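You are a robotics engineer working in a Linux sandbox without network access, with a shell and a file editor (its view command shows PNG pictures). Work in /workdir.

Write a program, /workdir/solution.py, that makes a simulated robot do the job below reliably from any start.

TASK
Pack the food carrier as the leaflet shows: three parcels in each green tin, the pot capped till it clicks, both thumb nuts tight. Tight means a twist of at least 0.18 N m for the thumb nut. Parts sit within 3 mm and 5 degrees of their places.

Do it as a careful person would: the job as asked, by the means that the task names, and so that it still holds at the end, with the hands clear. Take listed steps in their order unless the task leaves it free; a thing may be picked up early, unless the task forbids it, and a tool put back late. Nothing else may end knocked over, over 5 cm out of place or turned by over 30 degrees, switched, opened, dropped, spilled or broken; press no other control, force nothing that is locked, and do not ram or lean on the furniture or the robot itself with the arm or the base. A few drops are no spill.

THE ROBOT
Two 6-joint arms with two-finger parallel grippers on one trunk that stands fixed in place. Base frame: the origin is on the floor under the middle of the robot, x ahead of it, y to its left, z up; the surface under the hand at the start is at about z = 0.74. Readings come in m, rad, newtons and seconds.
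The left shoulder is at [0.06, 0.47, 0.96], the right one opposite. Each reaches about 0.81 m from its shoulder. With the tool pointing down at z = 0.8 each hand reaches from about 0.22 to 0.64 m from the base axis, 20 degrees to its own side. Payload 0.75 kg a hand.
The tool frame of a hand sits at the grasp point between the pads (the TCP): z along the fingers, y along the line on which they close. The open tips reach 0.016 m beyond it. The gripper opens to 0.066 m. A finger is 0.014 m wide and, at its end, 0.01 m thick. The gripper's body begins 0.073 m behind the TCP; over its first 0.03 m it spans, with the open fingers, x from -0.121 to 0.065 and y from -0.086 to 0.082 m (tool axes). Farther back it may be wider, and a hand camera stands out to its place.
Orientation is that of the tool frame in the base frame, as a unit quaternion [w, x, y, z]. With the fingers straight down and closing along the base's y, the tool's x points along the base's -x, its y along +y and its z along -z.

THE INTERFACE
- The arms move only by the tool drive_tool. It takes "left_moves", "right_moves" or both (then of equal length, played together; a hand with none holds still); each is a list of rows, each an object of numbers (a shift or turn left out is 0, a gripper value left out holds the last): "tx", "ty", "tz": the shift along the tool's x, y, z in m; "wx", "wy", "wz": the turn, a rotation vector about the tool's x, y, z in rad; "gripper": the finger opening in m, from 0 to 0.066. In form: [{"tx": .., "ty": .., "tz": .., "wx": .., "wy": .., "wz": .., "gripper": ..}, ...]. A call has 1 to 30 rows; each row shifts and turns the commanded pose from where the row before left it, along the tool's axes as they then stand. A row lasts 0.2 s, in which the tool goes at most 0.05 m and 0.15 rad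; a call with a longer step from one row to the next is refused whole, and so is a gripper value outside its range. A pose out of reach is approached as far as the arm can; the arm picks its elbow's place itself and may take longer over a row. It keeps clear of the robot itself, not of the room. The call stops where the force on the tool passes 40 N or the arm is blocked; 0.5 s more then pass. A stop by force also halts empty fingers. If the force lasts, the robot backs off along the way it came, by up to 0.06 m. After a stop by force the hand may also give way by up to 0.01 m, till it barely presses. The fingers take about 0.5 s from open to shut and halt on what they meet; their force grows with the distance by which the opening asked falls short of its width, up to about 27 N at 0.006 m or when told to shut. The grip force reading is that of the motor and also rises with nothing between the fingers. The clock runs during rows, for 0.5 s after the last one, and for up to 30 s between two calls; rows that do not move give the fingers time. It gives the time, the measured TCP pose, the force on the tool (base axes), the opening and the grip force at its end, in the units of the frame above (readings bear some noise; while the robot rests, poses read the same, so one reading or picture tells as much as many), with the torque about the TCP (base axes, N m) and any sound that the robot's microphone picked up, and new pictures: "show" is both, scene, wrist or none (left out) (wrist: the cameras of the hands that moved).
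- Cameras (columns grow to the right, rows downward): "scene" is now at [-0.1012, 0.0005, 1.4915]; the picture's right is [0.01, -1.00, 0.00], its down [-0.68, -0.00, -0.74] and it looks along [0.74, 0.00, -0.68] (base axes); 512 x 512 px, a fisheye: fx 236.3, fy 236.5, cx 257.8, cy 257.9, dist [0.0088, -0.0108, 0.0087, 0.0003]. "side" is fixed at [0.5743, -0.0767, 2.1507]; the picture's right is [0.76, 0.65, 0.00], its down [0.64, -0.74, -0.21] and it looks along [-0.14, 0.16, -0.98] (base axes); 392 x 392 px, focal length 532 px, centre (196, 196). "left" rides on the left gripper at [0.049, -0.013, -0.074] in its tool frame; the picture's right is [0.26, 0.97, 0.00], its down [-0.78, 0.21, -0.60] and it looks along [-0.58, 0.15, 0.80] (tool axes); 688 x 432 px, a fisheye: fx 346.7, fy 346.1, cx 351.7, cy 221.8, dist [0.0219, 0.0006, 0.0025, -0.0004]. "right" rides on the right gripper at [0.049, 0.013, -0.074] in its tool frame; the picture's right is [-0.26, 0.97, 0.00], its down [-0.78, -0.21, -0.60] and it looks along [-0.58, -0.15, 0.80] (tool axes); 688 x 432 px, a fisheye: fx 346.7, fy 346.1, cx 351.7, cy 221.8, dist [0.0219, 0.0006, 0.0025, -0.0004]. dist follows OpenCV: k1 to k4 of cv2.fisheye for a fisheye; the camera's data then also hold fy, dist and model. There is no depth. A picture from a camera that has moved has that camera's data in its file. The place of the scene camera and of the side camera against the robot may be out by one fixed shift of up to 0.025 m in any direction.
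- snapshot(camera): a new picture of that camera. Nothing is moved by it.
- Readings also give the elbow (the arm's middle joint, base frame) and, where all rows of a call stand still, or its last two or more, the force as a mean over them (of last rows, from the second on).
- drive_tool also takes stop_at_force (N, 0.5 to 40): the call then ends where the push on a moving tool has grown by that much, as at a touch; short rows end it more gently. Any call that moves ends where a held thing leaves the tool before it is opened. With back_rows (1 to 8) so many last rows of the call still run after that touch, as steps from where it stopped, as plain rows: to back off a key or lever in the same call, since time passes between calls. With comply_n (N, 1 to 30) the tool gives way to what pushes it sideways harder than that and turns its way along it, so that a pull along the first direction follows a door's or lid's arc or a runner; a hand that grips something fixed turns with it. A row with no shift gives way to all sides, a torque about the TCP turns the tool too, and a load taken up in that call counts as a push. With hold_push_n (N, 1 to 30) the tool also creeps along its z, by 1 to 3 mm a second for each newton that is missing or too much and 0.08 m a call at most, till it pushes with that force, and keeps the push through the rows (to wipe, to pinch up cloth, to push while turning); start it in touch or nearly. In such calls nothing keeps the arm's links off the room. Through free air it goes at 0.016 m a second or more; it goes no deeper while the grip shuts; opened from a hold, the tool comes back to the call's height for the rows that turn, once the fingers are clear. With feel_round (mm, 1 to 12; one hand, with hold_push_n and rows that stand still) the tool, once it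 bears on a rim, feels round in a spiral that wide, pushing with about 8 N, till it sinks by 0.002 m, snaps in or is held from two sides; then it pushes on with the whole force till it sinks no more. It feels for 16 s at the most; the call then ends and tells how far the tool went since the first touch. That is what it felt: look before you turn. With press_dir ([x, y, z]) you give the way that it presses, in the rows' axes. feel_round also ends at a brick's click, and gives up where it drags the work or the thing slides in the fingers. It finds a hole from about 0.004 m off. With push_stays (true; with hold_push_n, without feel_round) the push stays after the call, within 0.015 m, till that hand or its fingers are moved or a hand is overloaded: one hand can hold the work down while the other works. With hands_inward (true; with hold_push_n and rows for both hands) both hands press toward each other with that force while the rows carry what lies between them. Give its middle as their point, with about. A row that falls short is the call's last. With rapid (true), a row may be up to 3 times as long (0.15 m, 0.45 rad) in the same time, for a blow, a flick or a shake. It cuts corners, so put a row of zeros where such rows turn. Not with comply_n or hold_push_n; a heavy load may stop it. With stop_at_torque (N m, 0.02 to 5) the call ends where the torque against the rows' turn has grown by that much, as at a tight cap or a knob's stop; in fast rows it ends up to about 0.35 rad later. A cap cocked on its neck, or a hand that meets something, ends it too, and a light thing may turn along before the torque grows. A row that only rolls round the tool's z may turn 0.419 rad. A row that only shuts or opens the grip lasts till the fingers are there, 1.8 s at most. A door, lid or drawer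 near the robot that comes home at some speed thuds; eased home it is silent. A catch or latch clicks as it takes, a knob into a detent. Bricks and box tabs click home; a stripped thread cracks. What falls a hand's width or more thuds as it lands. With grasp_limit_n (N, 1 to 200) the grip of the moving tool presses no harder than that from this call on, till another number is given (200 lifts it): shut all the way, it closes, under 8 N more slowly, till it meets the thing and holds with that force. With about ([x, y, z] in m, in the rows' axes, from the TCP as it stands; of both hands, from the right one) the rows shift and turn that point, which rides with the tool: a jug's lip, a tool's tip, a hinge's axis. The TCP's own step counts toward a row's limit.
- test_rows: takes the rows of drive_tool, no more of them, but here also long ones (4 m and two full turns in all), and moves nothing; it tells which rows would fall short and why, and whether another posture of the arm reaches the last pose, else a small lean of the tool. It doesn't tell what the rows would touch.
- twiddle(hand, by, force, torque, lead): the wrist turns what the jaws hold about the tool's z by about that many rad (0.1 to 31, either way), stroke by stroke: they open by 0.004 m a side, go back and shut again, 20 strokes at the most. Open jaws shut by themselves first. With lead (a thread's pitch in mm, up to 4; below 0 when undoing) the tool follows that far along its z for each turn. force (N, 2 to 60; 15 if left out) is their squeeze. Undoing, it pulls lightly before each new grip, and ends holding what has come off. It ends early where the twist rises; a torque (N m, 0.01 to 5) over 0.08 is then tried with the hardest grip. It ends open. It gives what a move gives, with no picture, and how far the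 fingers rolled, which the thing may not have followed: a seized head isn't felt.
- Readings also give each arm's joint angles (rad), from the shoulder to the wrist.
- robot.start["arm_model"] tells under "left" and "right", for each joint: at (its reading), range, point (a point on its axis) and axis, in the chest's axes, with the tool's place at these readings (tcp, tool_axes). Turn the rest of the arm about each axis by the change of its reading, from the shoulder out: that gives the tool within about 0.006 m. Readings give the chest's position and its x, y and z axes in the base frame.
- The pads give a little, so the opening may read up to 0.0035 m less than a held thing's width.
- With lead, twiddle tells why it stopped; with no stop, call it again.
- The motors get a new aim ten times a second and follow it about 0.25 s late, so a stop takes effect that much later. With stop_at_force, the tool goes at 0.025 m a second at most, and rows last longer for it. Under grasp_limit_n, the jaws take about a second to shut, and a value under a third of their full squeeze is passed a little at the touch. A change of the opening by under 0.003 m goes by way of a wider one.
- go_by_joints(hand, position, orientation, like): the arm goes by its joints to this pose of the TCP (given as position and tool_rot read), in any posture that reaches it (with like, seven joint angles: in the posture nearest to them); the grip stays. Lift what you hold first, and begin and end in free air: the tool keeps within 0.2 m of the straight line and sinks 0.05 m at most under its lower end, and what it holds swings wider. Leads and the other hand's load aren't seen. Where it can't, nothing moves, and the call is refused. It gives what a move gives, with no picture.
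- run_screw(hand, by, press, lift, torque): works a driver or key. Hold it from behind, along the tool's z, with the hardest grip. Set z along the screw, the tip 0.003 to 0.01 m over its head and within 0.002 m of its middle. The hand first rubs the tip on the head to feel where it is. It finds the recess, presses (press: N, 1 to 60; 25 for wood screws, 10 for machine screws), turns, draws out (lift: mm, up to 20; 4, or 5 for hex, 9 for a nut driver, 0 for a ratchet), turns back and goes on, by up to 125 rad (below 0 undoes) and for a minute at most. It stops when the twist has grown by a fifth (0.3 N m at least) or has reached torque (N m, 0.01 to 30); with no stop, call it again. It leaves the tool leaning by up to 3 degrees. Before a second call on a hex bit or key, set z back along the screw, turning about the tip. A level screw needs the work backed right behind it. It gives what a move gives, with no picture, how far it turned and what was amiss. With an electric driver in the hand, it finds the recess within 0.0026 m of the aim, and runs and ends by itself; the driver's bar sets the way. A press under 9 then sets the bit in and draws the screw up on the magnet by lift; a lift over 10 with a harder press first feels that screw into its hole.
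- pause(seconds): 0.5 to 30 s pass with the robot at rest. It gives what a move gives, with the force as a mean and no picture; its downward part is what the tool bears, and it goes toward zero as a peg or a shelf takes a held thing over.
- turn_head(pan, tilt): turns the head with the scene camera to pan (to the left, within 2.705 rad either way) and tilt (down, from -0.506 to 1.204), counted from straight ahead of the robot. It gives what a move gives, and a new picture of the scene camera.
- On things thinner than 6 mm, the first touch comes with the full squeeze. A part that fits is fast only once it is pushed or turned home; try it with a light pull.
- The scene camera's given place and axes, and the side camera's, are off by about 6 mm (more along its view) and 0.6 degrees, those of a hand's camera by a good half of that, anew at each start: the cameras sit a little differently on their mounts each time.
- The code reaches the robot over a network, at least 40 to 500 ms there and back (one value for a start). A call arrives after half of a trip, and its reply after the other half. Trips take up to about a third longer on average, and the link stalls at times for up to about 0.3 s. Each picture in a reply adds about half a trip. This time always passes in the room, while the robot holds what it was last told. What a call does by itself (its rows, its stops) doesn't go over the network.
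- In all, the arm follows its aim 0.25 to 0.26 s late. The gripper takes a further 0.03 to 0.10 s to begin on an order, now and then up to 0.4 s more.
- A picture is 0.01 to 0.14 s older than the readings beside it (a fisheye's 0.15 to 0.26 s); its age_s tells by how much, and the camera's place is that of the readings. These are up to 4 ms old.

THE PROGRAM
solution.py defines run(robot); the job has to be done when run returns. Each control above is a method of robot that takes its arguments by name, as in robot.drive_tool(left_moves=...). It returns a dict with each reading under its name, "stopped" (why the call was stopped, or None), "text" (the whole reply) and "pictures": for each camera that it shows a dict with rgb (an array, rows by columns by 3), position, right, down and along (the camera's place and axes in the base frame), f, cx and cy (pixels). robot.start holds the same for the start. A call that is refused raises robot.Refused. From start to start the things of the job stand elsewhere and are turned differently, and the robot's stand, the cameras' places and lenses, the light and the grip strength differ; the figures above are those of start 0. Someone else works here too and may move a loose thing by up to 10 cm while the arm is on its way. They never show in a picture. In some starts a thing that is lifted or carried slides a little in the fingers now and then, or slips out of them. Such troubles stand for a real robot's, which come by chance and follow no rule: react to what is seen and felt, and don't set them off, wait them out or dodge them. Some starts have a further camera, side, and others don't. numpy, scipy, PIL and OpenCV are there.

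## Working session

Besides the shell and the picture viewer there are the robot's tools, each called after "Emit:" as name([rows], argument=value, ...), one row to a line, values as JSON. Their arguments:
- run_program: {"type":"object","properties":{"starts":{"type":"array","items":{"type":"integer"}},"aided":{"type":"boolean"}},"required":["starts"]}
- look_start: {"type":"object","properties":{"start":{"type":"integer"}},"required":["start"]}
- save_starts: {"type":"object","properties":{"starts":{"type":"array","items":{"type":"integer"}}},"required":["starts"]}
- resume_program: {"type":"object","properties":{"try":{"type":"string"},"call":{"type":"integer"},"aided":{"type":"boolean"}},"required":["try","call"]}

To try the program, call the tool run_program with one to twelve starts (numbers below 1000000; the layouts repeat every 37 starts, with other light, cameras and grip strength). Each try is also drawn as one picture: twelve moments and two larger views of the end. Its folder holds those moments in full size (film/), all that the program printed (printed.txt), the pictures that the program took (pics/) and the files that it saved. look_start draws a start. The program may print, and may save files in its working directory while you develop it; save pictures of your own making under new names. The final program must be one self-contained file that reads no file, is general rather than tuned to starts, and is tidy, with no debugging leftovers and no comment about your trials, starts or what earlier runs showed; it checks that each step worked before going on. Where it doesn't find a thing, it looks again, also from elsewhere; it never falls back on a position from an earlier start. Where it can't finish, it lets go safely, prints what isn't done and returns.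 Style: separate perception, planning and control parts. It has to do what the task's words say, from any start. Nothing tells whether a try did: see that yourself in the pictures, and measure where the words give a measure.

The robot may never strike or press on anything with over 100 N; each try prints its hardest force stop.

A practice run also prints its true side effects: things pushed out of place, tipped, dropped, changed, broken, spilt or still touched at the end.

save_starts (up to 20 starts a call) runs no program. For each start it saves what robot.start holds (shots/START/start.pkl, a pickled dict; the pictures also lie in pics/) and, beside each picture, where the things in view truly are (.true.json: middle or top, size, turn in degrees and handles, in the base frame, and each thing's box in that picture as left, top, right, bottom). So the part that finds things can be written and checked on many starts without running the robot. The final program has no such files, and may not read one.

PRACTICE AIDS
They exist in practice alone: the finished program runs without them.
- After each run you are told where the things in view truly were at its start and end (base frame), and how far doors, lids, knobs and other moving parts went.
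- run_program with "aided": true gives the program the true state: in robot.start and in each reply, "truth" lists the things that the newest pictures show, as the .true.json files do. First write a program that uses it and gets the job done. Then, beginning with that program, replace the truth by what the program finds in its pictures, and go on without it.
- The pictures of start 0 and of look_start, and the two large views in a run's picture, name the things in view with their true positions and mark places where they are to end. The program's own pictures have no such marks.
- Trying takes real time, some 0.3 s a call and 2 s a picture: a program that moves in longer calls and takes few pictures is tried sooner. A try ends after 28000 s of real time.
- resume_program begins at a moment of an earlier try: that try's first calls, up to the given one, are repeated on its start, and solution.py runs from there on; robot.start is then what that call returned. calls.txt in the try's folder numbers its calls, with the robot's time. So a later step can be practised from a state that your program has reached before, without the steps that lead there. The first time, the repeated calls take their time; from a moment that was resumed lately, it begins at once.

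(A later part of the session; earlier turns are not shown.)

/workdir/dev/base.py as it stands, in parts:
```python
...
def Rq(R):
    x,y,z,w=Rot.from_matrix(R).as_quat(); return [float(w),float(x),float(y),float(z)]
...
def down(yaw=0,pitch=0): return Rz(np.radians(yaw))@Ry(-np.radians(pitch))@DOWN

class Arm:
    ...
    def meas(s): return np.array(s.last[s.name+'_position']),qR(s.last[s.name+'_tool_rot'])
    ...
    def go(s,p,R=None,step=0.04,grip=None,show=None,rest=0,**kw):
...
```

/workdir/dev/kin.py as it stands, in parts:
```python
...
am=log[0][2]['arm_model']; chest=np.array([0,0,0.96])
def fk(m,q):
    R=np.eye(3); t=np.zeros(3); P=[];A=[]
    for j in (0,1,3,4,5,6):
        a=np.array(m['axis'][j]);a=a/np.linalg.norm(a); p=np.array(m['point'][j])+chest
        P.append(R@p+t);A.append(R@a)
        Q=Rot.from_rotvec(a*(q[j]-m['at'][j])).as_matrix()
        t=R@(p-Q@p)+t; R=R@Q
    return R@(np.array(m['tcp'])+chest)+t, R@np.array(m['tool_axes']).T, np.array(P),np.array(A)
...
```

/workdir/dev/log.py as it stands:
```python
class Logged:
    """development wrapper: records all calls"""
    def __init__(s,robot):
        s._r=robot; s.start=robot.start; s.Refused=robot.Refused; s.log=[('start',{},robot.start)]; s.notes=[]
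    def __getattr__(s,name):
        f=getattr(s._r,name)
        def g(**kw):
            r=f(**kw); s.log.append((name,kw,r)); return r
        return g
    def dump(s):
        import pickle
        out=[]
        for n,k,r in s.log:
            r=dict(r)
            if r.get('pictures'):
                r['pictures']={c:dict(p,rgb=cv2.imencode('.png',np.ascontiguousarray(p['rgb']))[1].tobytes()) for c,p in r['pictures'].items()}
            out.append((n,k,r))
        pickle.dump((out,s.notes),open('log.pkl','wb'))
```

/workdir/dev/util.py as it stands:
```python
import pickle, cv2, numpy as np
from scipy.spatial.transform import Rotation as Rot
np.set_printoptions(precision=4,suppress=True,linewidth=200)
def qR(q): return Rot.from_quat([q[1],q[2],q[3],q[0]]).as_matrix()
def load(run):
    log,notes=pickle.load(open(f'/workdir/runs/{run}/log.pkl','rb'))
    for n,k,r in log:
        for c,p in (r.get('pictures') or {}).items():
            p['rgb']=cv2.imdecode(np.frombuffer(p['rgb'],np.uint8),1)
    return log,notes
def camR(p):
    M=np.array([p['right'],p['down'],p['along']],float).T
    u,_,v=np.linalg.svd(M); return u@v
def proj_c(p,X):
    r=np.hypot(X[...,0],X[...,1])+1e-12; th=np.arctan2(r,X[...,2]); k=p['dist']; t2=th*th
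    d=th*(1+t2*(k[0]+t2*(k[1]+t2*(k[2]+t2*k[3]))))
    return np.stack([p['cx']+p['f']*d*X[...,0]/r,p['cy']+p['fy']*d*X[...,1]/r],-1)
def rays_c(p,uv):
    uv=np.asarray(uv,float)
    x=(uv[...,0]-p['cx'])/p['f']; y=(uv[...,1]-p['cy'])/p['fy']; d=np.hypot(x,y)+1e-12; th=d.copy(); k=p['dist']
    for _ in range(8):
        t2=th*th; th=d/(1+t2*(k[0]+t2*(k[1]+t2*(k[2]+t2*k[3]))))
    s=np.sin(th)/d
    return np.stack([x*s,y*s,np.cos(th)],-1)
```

```bash
cd /workdir; cat > dev/fitkin.py <<'E'
import sys; sys.path.insert(0,'/workdir/dev')
from kin import *
views,X,ci,pi,uv,e=pickle.load(open('runs/005_start0/sfm.pkl','rb'))
camT={'left':np.array([0.049,-0.013,-0.074]),'right':np.array([0.049,0.013,-0.074])}
data=[]
for v in views:
    h=v['h'];r=v['r'];q=np.array(r[h+'_joint angles']); p,R,P,A=fk(am[h],q)
    Rm=qR(r[h+'_tool_rot']); pm=np.array(r[h+'_position'])
    J=np.r_[np.cross(A,p-P).T,A.T]
    dq=np.linalg.solve(J,np.r_[v['cp']-pm,Rot.from_matrix(v['cR']@Rm.T).as_rotvec()])
    # gravity lever arms
    coms=[(2,(P[1]+P[2])/2,0.8),(3,(P[2]+P[3])/2,0.8),(4,(P[3]+P[4])/2,0.4),(5,P[4]+(p-P[4])*0.4,0.7)]
    tau=np.array([sum(m*np.dot(np.cross(c-P[j],[0,0,-9.81]),A[j]) for k,c,m in coms if j<k or k==5) for j in range(6)])
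    data.append(dict(h=h,P=P,A=A,tau=tau,dq=dq,R=v['R'],t=v['t'],Rm=Rm,pm=pm,Rt=v['Rt'],tt=v['tt'],n=v['n']))
def pred(d,x,mode):
    dq=x[:6].copy()
    if 'c' in mode: dq[1:5]+=x[12:16]*d['tau'][1:5]
    if 'b' in mode: dq+=x[16:22]*np.tanh(d['dq']/0.002)
    R=d['Rm']@Rot.from_rotvec(x[6:9]).as_matrix()@d['Rm'].T@d['R']; t=d['t']+d['Rm']@x[9:12]
    for j in range(5,-1,-1):
        Q=Rot.from_rotvec(d['A'][j]*dq[j]).as_matrix(); R=Q@R; t=Q@(t-d['P'][j])+d['P'][j]
    return R,t
for mode in ('','c','cb'):
    def res(x,raw=False):
        G=Rot.from_rotvec(x[:3]).as_matrix(); c0=np.array([.35,0,.9]); out=[]
        for d in data:
            R,t=pred(d,x[7:29] if d['h']=='left' else x[29:],mode)
            tt=G@(d['tt']-c0)*(1+x[6])+c0+x[3:6]
            w=1 if raw else min(1,np.sqrt(d['n']/150))
            out.append(w*np.r_[np.degrees(Rot.from_matrix(G@d['Rt']@R.T).as_rotvec())*(1 if raw else 6),(tt-t)*1e3])
        if raw: return np.array(out)
        pr=np.r_[[.05]*6,[.006]*3,[.003]*3,[.02]*4,[.01]*6]
        return np.r_[np.ravel(out),x[7:29]/pr*.5,x[29:]/pr*.5]
    s=least_squares(res,np.zeros(51),x_scale=0.01,loss='soft_l1')
    x=s.x; r=res(x,True); print(mode,'cost',s.cost,'rms',np.sqrt((r[:23]**2).mean(0)),np.sqrt((r[23:]**2).mean(0)))
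    print(' G',np.degrees(x[:3]),x[3:6]*1e3,x[6])
    for y in (x[7:29],x[29:]): print(' off',np.degrees(y[:6]),'cam',np.degrees(y[6:9]),y[9:12]*1e3,'comp',np.degrees(y[12:16]),'bl',np.degrees(y[16:]))
for d,rr in zip(data,r): print(d['h'],d['n'],np.round(rr,2),np.round(d['tau'],2))
pickle.dump(x,open('runs/005_start0/kin.pkl','wb'))
E
python3 dev/fitkin.py
```

```text
 cost 33.80640533193994 rms [0.0744 0.3074 0.1343 1.3579 0.5582 0.7539] [0.122  0.2814 0.0745 1.3407 0.4958 0.7893]
 G [ 0.2227 -0.7187 -1.3832] [ 5.401   0.287  -4.2276] 0.004211231695172003
 off [ 1.6889  0.5585 -0.7116 -4.4444 -0.0349 -1.1649] cam [-0.895  -0.0021 -0.0208] [-6.2332  6.1958  6.2467] comp [ 0. -0. -0. -0.] bl [ 0. -0.  0.  0. -0. -0.]
 off [-0.6183 -0.2109 -0.0287  0.709   0.9303  1.0219] cam [0.2925 0.0199 0.0094] [-3.5185 -0.5707  1.5182] comp [0. 0. 0. 0.] bl [0. 0. 0. 0. 0. 0.]
c cost 33.28283861231165 rms [0.0736 0.3146 0.1351 1.357  0.5566 0.785 ] [0.1342 0.2586 0.0775 1.3341 0.4788 0.759 ]
 G [ 0.2492 -0.7284 -1.3604] [ 5.4146  0.4266 -4.1538] 0.004400507675993453
 off [ 1.6823  0.4311 -0.3468 -4.4669  0.0033 -1.1478] cam [-0.9005  0.0081 -0.0221] [-6.1664  6.1652  6.2395] comp [ 0.0157 -0.1004 -0.1398  0.1152] bl [-0. -0. -0.  0. -0. -0.]
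 off [-0.6214 -0.2107  0.3808  0.7334  0.9902  0.9974] cam [0.3009 0.0007 0.0101] [-3.5127 -0.5942  1.8676] comp [ 0.0003 -0.1316  0.4603  0.6098] bl [0. 0. 0. 0. 0. 0.]
cb cost 31.684961280905732 rms [0.0725 0.2984 0.1284 1.3744 0.5675 0.7696] [0.1244 0.2535 0.0598 1.3527 0.4612 0.6413]
 G [ 0.2111 -0.7373 -1.3511] [ 5.6057  0.3164 -3.6141] 0.004344425816957834
 off [ 1.6654  0.4382 -0.175  -4.4315 -0.008  -1.1593] cam [-0.8936  0.0156 -0.0225] [-6.2031  6.1582  5.9682] comp [ 0.0128 -0.1515 -0.2842 -0.0453] bl [-0.0173 -0.0194 -0.0152 -0.033  -0.0397  0.0018]
 off [-0.6412 -0.225   0.5644  0.7091  1.0993  0.9879] cam [ 0.2851 -0.0287  0.0086] [-3.5369 -0.4436  1.4482] comp [ 0.0066 -0.2067  0.4993  0.5608] bl [ 0.0056 -0.0215 -0.0603  0.0584 -0.0597  0.0956]
left 206 [ 0.05 -0.03 -0.04 -0.65 -0.21  0.09] [ 0.    4.2   3.82  0.   -0.    0.  ]
left 282 [-0.01  0.01 -0.06 -0.3   0.89  0.18] [ 0.    5.96  3.83  0.   -0.   -0.  ]
left 158 [ 0.07 -0.12  0.07 -0.12 -0.78 -0.58] [ 0.    7.99  3.82  0.01 -0.   -0.  ]
left 146 [-0.01  0.04  0.05  0.49 -0.24 -0.03] [ 0.    7.99  3.82  0.01 -0.   -0.  ]
left 69 [ 0.02  0.16  0.08  1.05 -0.64 -0.55] [ 0.    8.1   3.65  0.01  0.   -0.  ]
left 167 [-0.01  0.09  0.1   0.91 -0.98  0.76] [ 0.    8.12  3.64  0.01 -0.   -0.  ]
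left 137 [ 0.01 -0.33 -0.01 -0.52 -0.42 -1.13] [ 0.    8.72  3.76  0.   -0.   -0.  ]
left 168 [ 0.02 -0.09 -0.04 -0.11 -0.6   0.1 ] [ 0.    6.81  3.64  0.   -0.01  0.  ]
left 61 [ 0.02  0.07 -0.14 -0.11 -0.24  0.87] [ 0.    6.78  3.64  0.   -0.01  0.  ]
left 129 [ 0.03  0.03  0.02  0.11 -0.39 -0.29] [ 0.    6.77  3.65  0.   -0.01  0.  ]
left 209 [-0.03  0.05  0.01  0.56 -0.44  0.13] [ 0.    5.88  3.59 -0.   -0.01  0.  ]
left 103 [-0.04 -0.16  0.01 -0.1  -0.24  0.03] [ 0.    7.37  3.46  0.01 -0.23  0.  ]
left 206 [-0.03 -0.04 -0.1  -0.09  0.54 -0.31] [ 0.    4.68  3.63  0.06  0.16 -0.  ]
left 123 [ 0.06 -0.27  0.15 -2.39 -0.16 -1.63] [ 0.    2.76  3.54 -0.    0.    0.  ]
left 56 [-0.02  0.03  0.08 -1.69  0.26 -0.85] [ 0.    2.75  3.53 -0.    0.    0.  ]
left 42 [-0.14  0.63  0.02  2.17  1.13  2.32] [ 0.    3.1   3.03 -0.    0.   -0.  ]
left 19 [ 0.27 -1.13  0.52 -5.14  0.63  0.67] [ 0.    7.38  3.45 -0.    0.   -0.  ]
left 44 [ 0.03 -0.17 -0.07  0.12 -0.57  0.2 ] [ 0.    7.23  3.75 -0.01 -0.01  0.  ]
left 162 [ 0.01  0.08 -0.01  0.25  0.4   0.69] [ 0.    4.77  3.37  0.12 -0.14 -0.  ]
left 211 [-0.08  0.11 -0.1   0.55  0.63 -0.36] [ 0.    3.34  3.53 -0.15  0.04  0.  ]
left 163 [ 0.    0.24 -0.01  0.14  0.73  0.43] [ 0.    3.12  3.45  0.    0.01 -0.  ]
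left 114 [ 0.05  0.05 -0.04  0.08  0.23  0.16] [ 0.    4.89  3.56 -0.09 -0.16  0.  ]
left 197 [ 0.03 -0.01 -0.05 -0.18  0.    0.13] [ 0.    4.19  3.8  -0.   -0.01  0.  ]
right 55 [-0.02 -0.06  0.05 -1.27 -0.07 -0.83] [ 0.    5.18  3.83 -0.    0.    0.  ]
right 34 [ 0.16  0.07  0.07  0.51 -0.77  0.85] [ 0.    7.61  3.8  -0.    0.    0.  ]
right 125 [-0.08 -0.07 -0.07 -0.32  0.5  -0.06] [ 0.    8.94  3.8   0.    0.   -0.  ]
right 188 [ 0.11 -0.08  0.03  0.53  0.27 -0.41] [0.   8.95 3.8  0.   0.   0.  ]
right 87 [0.02 0.1  0.03 0.62 0.22 0.54] [ 0.    9.02  3.77  0.    0.01 -0.  ]
right 36 [ 0.07  0.25  0.12 -0.13 -0.69  0.65] [ 0.    9.03  3.76  0.    0.   -0.  ]
right 31 [ 0.15  0.28 -0.01  0.88  0.13  0.37] [ 0.    8.8   3.74 -0.   -0.01 -0.  ]
right 53 [-0.2   0.13  0.    0.16  0.53  0.46] [ 0.    7.38  3.7  -0.   -0.01  0.  ]
right 75 [ 0.07  0.17 -0.06  0.68 -0.47 -0.25] [ 0.    7.36  3.7  -0.   -0.01  0.  ]
right 24 [-0.15  0.25 -0.12  1.06  0.2   0.4 ] [ 0.    8.74  3.72 -0.   -0.    0.  ]
right 31 [-0.28 -0.83  0.04 -4.74  0.3  -0.91] [ 0.    8.34  3.52  0.03 -0.24 -0.  ]
right 56 [-0.13 -0.02 -0.05 -0.08 -0.03  1.12] [ 0.    5.53  3.69 -0.04  0.17  0.  ]
right 90 [-0.   -0.1  -0.05 -0.87  0.65 -0.41] [ 0.    4.95  3.54 -0.16  0.03  0.  ]
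right 40 [-0.09  0.22 -0.01  0.71  0.8   1.16] [ 0.    6.03  3.49  0.14 -0.12 -0.  ]
right 25 [ 0.04 -0.04  0.04 -0.37 -0.48  0.03] [ 0.    5.08  3.11  0.   -0.   -0.  ]
right 51 [-0.05  0.03  0.06 -0.55 -0.18 -0.33] [ 0.    5.18  3.83 -0.    0.    0.  ]
```

```bash
cd /workdir; python3 - <<'E'
import cv2,numpy as np
P='runs/003_start0/pics/'
def crop(f,x,y,w,h,s=4):
    im=cv2.imread(f)[::-1,::-1]; return cv2.resize(im[y:y+h,x:x+w],None,fx=s,fy=s,interpolation=cv2.INTER_CUBIC)
a=crop(P+'011_left.png',440,310,140,110);b=crop(P+'011_left.png',140,270,140,110);c=crop(P+'015_left.png',440,300,140,110)
d=crop(P+'015_left.png',135,300,140,110);e=crop(P+'012_left.png',280,180,140,110);f=crop(P+'017_right.png',240,260,140,110)
g=crop(P+'016_right.png',170,260,140,110);h=crop(P+'019_right.png',160,155,140,110);i=crop(P+'019_right.png',425,315,140,110)
cv2.imwrite('v/a.png',np.vstack([np.hstack([a,b,c]),np.hstack([d,e,f]),np.hstack([g,h,i])]))
a=crop(P+'007_left.png',350,20,200,170,4);b=crop(P+'006_left.png',340,90,200,170,4);c=crop(P+'003_left.png',335,125,100,85,8);d=crop(P+'002_left.png',222,235,100,85,8)
cv2.imwrite('v/b.png',np.vstack([np.hstack([a,b]),np.hstack([c,d])]))
E
```

```text
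(no output)
```

View /workdir/v/a.png

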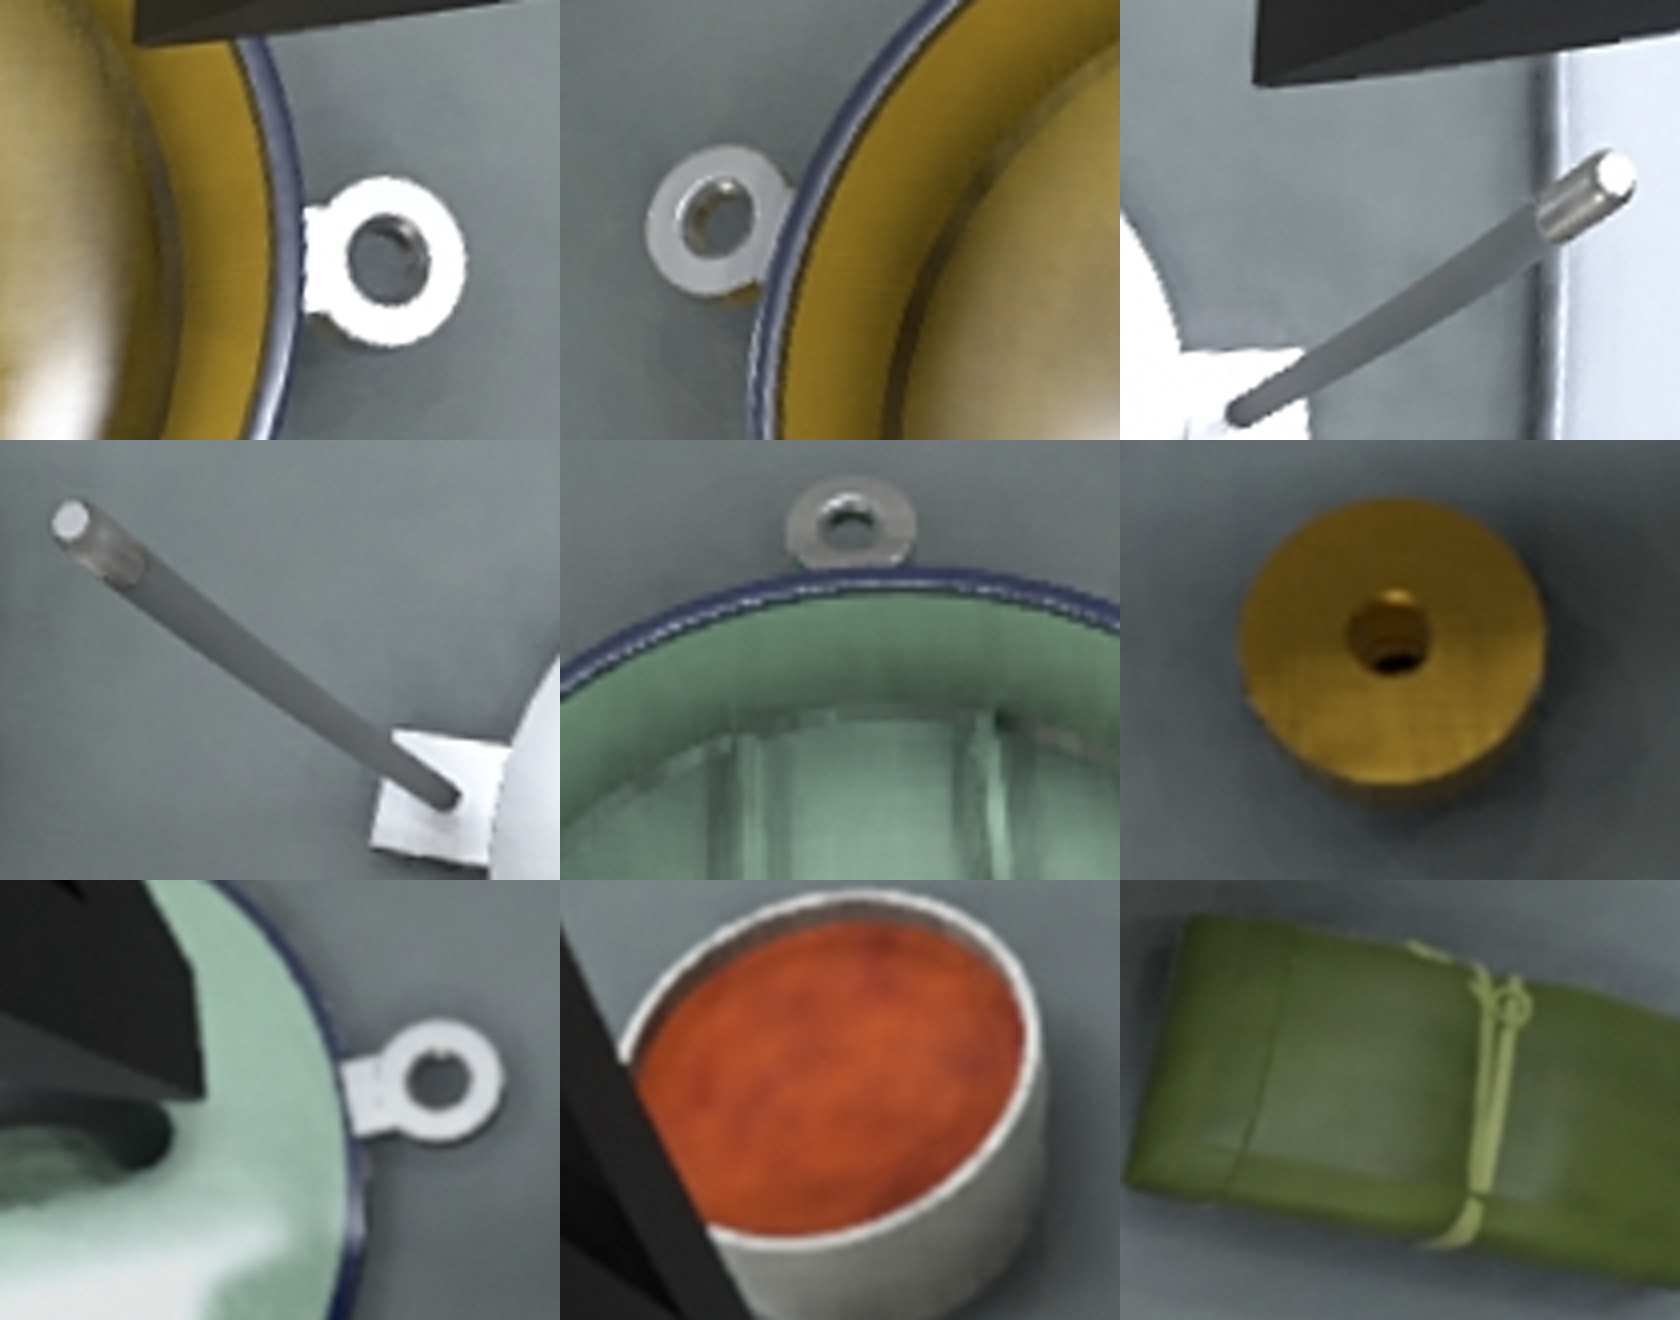

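View /workdir/v/b.png

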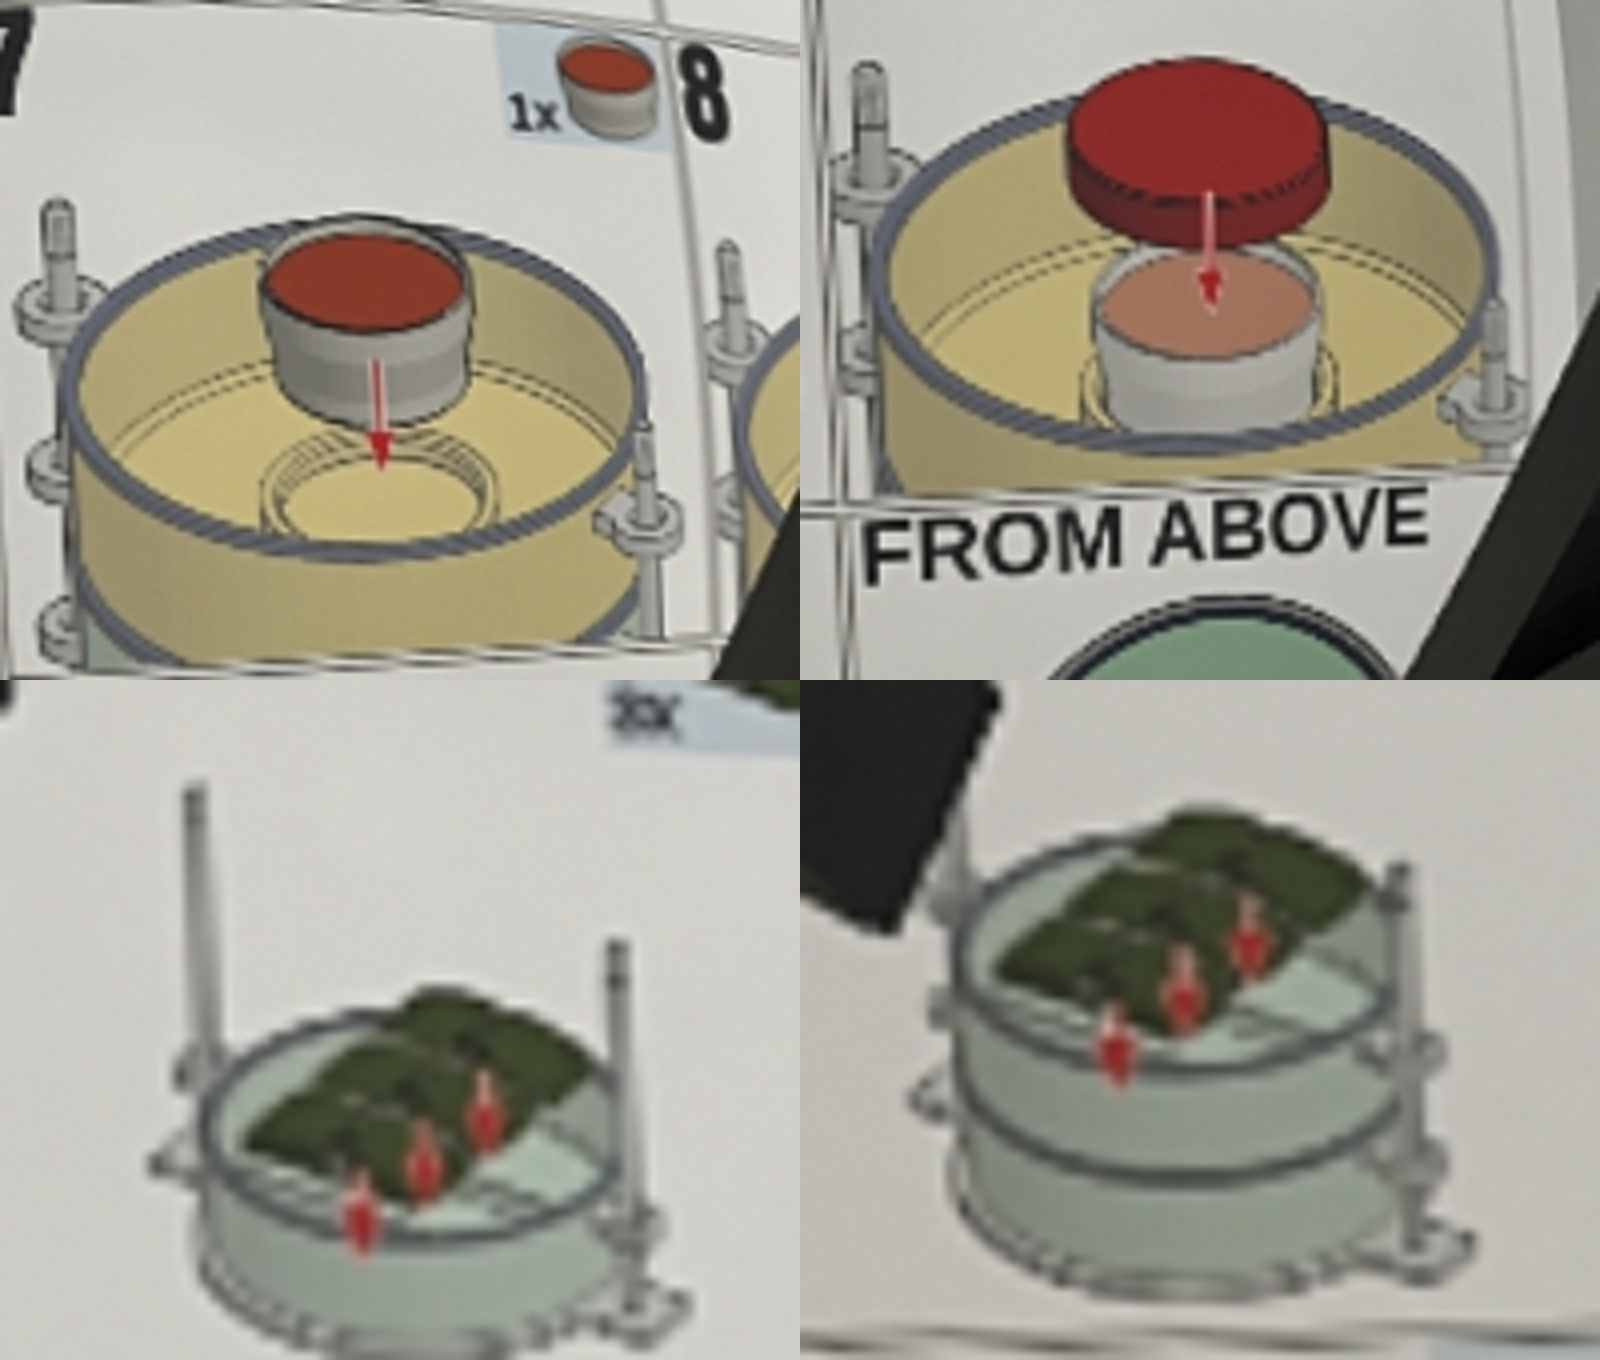

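```bash
cd /workdir; cat > dev/e3.py <<'E'
JI=(0,1,3,4,5,6)
class Kin:
    def __init__(s,m):
        s.at=np.array(m['at'])[list(JI)]; s.ax=np.array([m['axis'][j] for j in JI]); s.ax/=np.linalg.norm(s.ax,axis=1)[:,None]
        s.pt=np.array([m['point'][j] for j in JI])+[0,0,0.96]; s.tcp=np.array(m['tcp'])+[0,0,0.96]
        u,_,v=np.linalg.svd(np.array(m['tool_axes']).T); s.R=u@v
    def fk(s,q):
        R=np.eye(3); t=np.zeros(3); P=[];A=[]
        Qs=Rot.from_rotvec(s.ax*(q-s.at)[:,None]).as_matrix()
        for a,p,Q in zip(s.ax,s.pt,Qs):
            P.append(R@p+t);A.append(R@a); t=R@(p-Q@p)+t; R=R@Q
        p=R@s.tcp+t; P=np.array(P);A=np.array(A)
        return p,R@s.R,np.r_[np.cross(A,p-P).T,A.T]
    def ik(s,p,R,q):
        q=q.copy()
        for _ in range(20):
            pp,RR,J=s.fk(q); d=np.linalg.solve(J,np.r_[p-pp,Rot.from_matrix(R@RR.T).as_rotvec()]); q+=d*min(1,0.3/np.abs(d).max())
            if np.abs(d).max()<1e-7: break
        return q
def run(robot):
    robot=Logged(robot)
    try: body(robot)
    finally: robot.dump()
def body(robot):
    np.set_printoptions(precision=1,suppress=True,linewidth=200)
    L=Arm(robot,'left'); R=Arm(robot,'right'); K=Kin(robot.start['arm_model']['left'])
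    R.go([0.3,-0.4,1.0],down(0))
    print(robot.test_rows(left_moves=[dict(tx=-0.5)])['text'])
    print(robot.test_rows(left_moves=[dict(tx=-0.01)]))
    def qm(): return K.ik(*L.meas(),np.array(L.last['left_joint angles'])[list(JI)])
    def rep(tag):
        q=qm(); qc=K.ik(L.p,L.R,q); robot.notes.append((tag,q,qc,L.last['left_force'],L.last['left_wrist_torque']))
        print(tag,'q',(q-q0)*1e3,'cmd',(qc-q0)*1e3,'diff',(qc-q)*1e3,'F',L.last['left_force'],L.last['left_wrist_torque'])
    def goq(qs,rest=0):
        rows=[]
        for q in qs:
            p,Rm,_=K.fk(q); rows+=L.rows(p,Rm)
        L.last=robot.drive_tool(left_moves=rows+[{}]*rest)
    for P,yaw in (([0.30,0.28,0.95],0),([0.40,0.10,0.90],-40)):
        r=robot.go_by_joints(hand='left',position=P,orientation=Rq(down(yaw)),like=L.last['left_joint angles']); L.last=r; L.p=np.array(P); L.R=down(yaw)
        q0=K.ik(L.p,L.R,qm()); rep('gbj'); print(r['text'][:200])
        for a in (10,20,25,30,32,34,20,0,-10,-20,-25,-30,-32,-34,0,10,20):
            goq([q0+a*1e-3]); rep(f'step{a}')
        L.last=robot.pause(seconds=1); rep('pause1')
        L.last=robot.pause(seconds=5); rep('pause5')
        for n in (1,2,4,8):
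            goq([q0+(20-80*(k+1)/n)*1e-3 for k in range(n)]); rep(f'ramp-{n}')
            goq([q0+(-60+80*(k+1)/n)*1e-3 for k in range(n)]); rep(f'ramp+{n}')
        for rep_ in (1,2):
            seq=[]
            for k,a in enumerate(np.linspace(28,4,12)): seq+=[q0+a*1e-3*(-1)**k]*rep_
            goq(seq+[q0]); rep(f'dither{rep_}')
E
cat dev/base.py dev/log.py dev/e3.py > solution.py
```

```text
(no output)
```

Emit:
run_program(starts=[0])

```text
start 0: the program ran to its end; ended at 97 s after 63 calls; force stops 0; side effects: none; picture: runs/006_start0/film.png
truly, at the start (base frame, m): carrier frame middle [0.296, 0.281, 0.809], turned -85.0 degrees; ribbed tin middle [0.272, 0.543, 0.759], turned -92.0 degrees; steamed leaf parcel middle [0.254, 0.042, 0.753], turned -117.0 degrees; steamed leaf parcel middle [0.344, 0.043, 0.753], turned 21.0 degrees; steamed leaf parcel middle [0.514, -0.208, 0.749], turned 55.0 degrees; ribbed tin middle [0.51, 0.54, 0.759], turned -168.0 degrees; steamed leaf parcel middle [0.433, -0.254, 0.749], turned -77.0 degrees; steamed leaf parcel middle [0.262, -0.232, 0.749], turned -134.0 degrees; steamed leaf parcel middle [0.523, -0.105, 0.749], turned 131.0 degrees; sauce tin middle [0.464, 0.313, 0.759], turned -90.0 degrees; chilli paste pot middle [0.617, -0.115, 0.753], turned -65.0 degrees; carrier lid middle [0.486, 0.075, 0.762], turned -90.0 degrees; pot cap middle [0.315, -0.14, 0.745], turned -17.0 degrees; thumb nut middle [0.412, -0.138, 0.748], turned 94.0 degrees; thumb nut middle [0.442, -0.092, 0.748], turned -108.0 degrees; parcel tray middle [0.293, 0.043, 0.745], turned -95.0 degrees
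truly, at the end (base frame, m): carrier frame middle [0.296, 0.281, 0.809], turned -85.0 degrees; ribbed tin middle [0.272, 0.543, 0.759], turned -92.0 degrees; steamed leaf parcel middle [0.254, 0.042, 0.753], turned -117.0 degrees; steamed leaf parcel middle [0.344, 0.043, 0.753], turned 21.0 degrees; steamed leaf parcel middle [0.514, -0.208, 0.749], turned 55.0 degrees; ribbed tin middle [0.51, 0.54, 0.759], turned -168.0 degrees; steamed leaf parcel middle [0.433, -0.254, 0.749], turned -77.0 degrees; steamed leaf parcel middle [0.262, -0.232, 0.749], turned -134.0 degrees; steamed leaf parcel middle [0.523, -0.105, 0.749], turned 131.0 degrees; sauce tin middle [0.464, 0.313, 0.759], turned -90.0 degrees; chilli paste pot middle [0.617, -0.115, 0.753], turned -65.0 degrees; carrier lid middle [0.486, 0.075, 0.762], turned -90.0 degrees; pot cap middle [0.315, -0.14, 0.745], turned -17.0 degrees; thumb nut middle [0.412, -0.138, 0.748], turned 94.0 degrees; thumb nut middle [0.442, -0.092, 0.748], turned -108.0 degrees; parcel tray middle [0.293, 0.043, 0.745], turned -95.0 degrees
-34 q [-31.9   4.  -23.2 -30.5 -37.8 -36.7] cmd [-34. -34. -34. -34. -34. -34.] diff [ -2.1 -38.  -10.8  -3.5   3.8   2.7] F [7.9, -9.4, -3.2] [0.19, 0.26, 0.05]
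step0 q [  1.2  14.9 -12.4  -2.7   5.6  -2.3] cmd [-0.  0. -0. -0.  0.  0.] diff [ -1.2 -14.9  12.4   2.7  -5.6   2.3] F [-1.7, 1.3, 2.5] [-0.14, -0.31, -0.08]
step10 q [10.3 19.3  3.   5.5  8.9 12.8] cmd [10. 10. 10. 10. 10. 10.] diff [-0.3 -9.3  7.   4.5  1.1 -2.8] F [0.3, 0.5, 3.3] [-0.19, -0.24, -0.04]
step20 q [17.1 32.8  9.4 16.9 21.7 14.6] cmd [20. 20. 20. 20. 20. 20.] diff [  2.9 -12.8  10.6   3.1  -1.7   5.4] F [-1.4, 1.0, 2.3] [-0.15, -0.25, -0.02]
pause1 q [17.1 32.7 12.9 17.9 20.2 13.6] cmd [20. 20. 20. 20. 20. 20.] diff [  2.9 -12.7   7.1   2.1  -0.2   6.4] F [1.9, -1.0, 3.2] [-0.07, -0.2, -0.04]
pause5 q [17.6 35.9 12.4 19.1 23.7 13.8] cmd [20. 20. 20. 20. 20. 20.] diff [  2.4 -15.9   7.6   0.9  -3.7   6.2] F [0.3, 0.2, 2.5] [-0.01, -0.18, -0.01]
ramp-1 q [-63.3 -26.4 -36.4 -53.3 -58.9 -63.7] cmd [-60. -60. -60. -60. -60. -60.] diff [  3.3 -33.6 -23.6  -6.7  -1.1   3.7] F [3.8, -2.3, -4.4] [0.18, 0.35, 0.02]
ramp+1 q [20.1 27.3 17.4 16.2 17.5 19.6] cmd [20. 20. 20. 20. 20. 20.] diff [-0.1 -7.3  2.6  3.8  2.5  0.4] F [-0.2, -0.3, 2.5] [-0.21, -0.29, -0.03]
ramp-2 q [-61.9 -26.9 -38.3 -55.2 -60.1 -61.9] cmd [-60. -60. -60. -60. -60. -60.] diff [  1.9 -33.1 -21.7  -4.8   0.1   1.9] F [2.8, -2.1, -5.2] [0.13, 0.31, 0.07]
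ramp+2 q [16.7 26.1 19.6 15.3 19.2 18.4] cmd [20. 20. 20. 20. 20. 20.] diff [ 3.3 -6.1  0.4  4.7  0.8  1.6] F [0.3, -1.6, 3.3] [-0.06, -0.19, -0.01]
ramp-4 q [-63.8 -24.2 -49.1 -56.1 -49.3 -59.6] cmd [-60. -60. -60. -60. -60. -60.] diff [  3.8 -35.8 -10.9  -3.9 -10.7  -0.4] F [2.7, -3.1, -5.2] [0.18, 0.3, 0.06]
ramp+4 q [17.8 17.4 34.8 16.  10.  12.8] cmd [20. 20. 20. 20. 20. 20.] diff [  2.2   2.6 -14.8   4.   10.    7.2] F [1.8, -0.9, 4.5] [0.18, 0.04, -0.06]
ramp-8 q [-61.8 -19.8 -50.4 -55.3 -50.6 -62.1] cmd [-60. -60. -60. -60. -60. -60.] diff [  1.8 -40.2  -9.6  -4.7  -9.4   2.1] F [3.3, -3.2, -4.3] [0.12, 0.32, 0.06]
ramp+8 q [14.4 28.9 14.6 19.6 21.3 11.1] cmd [20. 20. 20. 20. 20. 20.] diff [ 5.6 -8.9  5.4  0.4 -1.3  8.9] F [0.7, 1.0, 2.9] [-0.15, -0.28, 0.0]
dither1 q [ 1.  23.5  3.3 -1.4  1.   1.7] cmd [-0.  0. -0.  0.  0.  0.] diff [ -1.  -23.5  -3.3   1.4  -1.   -1.7] F [0.0, 0.2, -1.6] [-0.23, -0.23, 0.03]
dither2 q [-4.9 22.2  8.1  1.2  2.8 -9.4] cmd [-0.  0. -0. -0.  0. -0.] diff [  4.9 -22.2  -8.1  -1.2  -2.8   9.4] F [-4.5, 6.4, -3.6] [-0.24, -0.21, 0.0]
```

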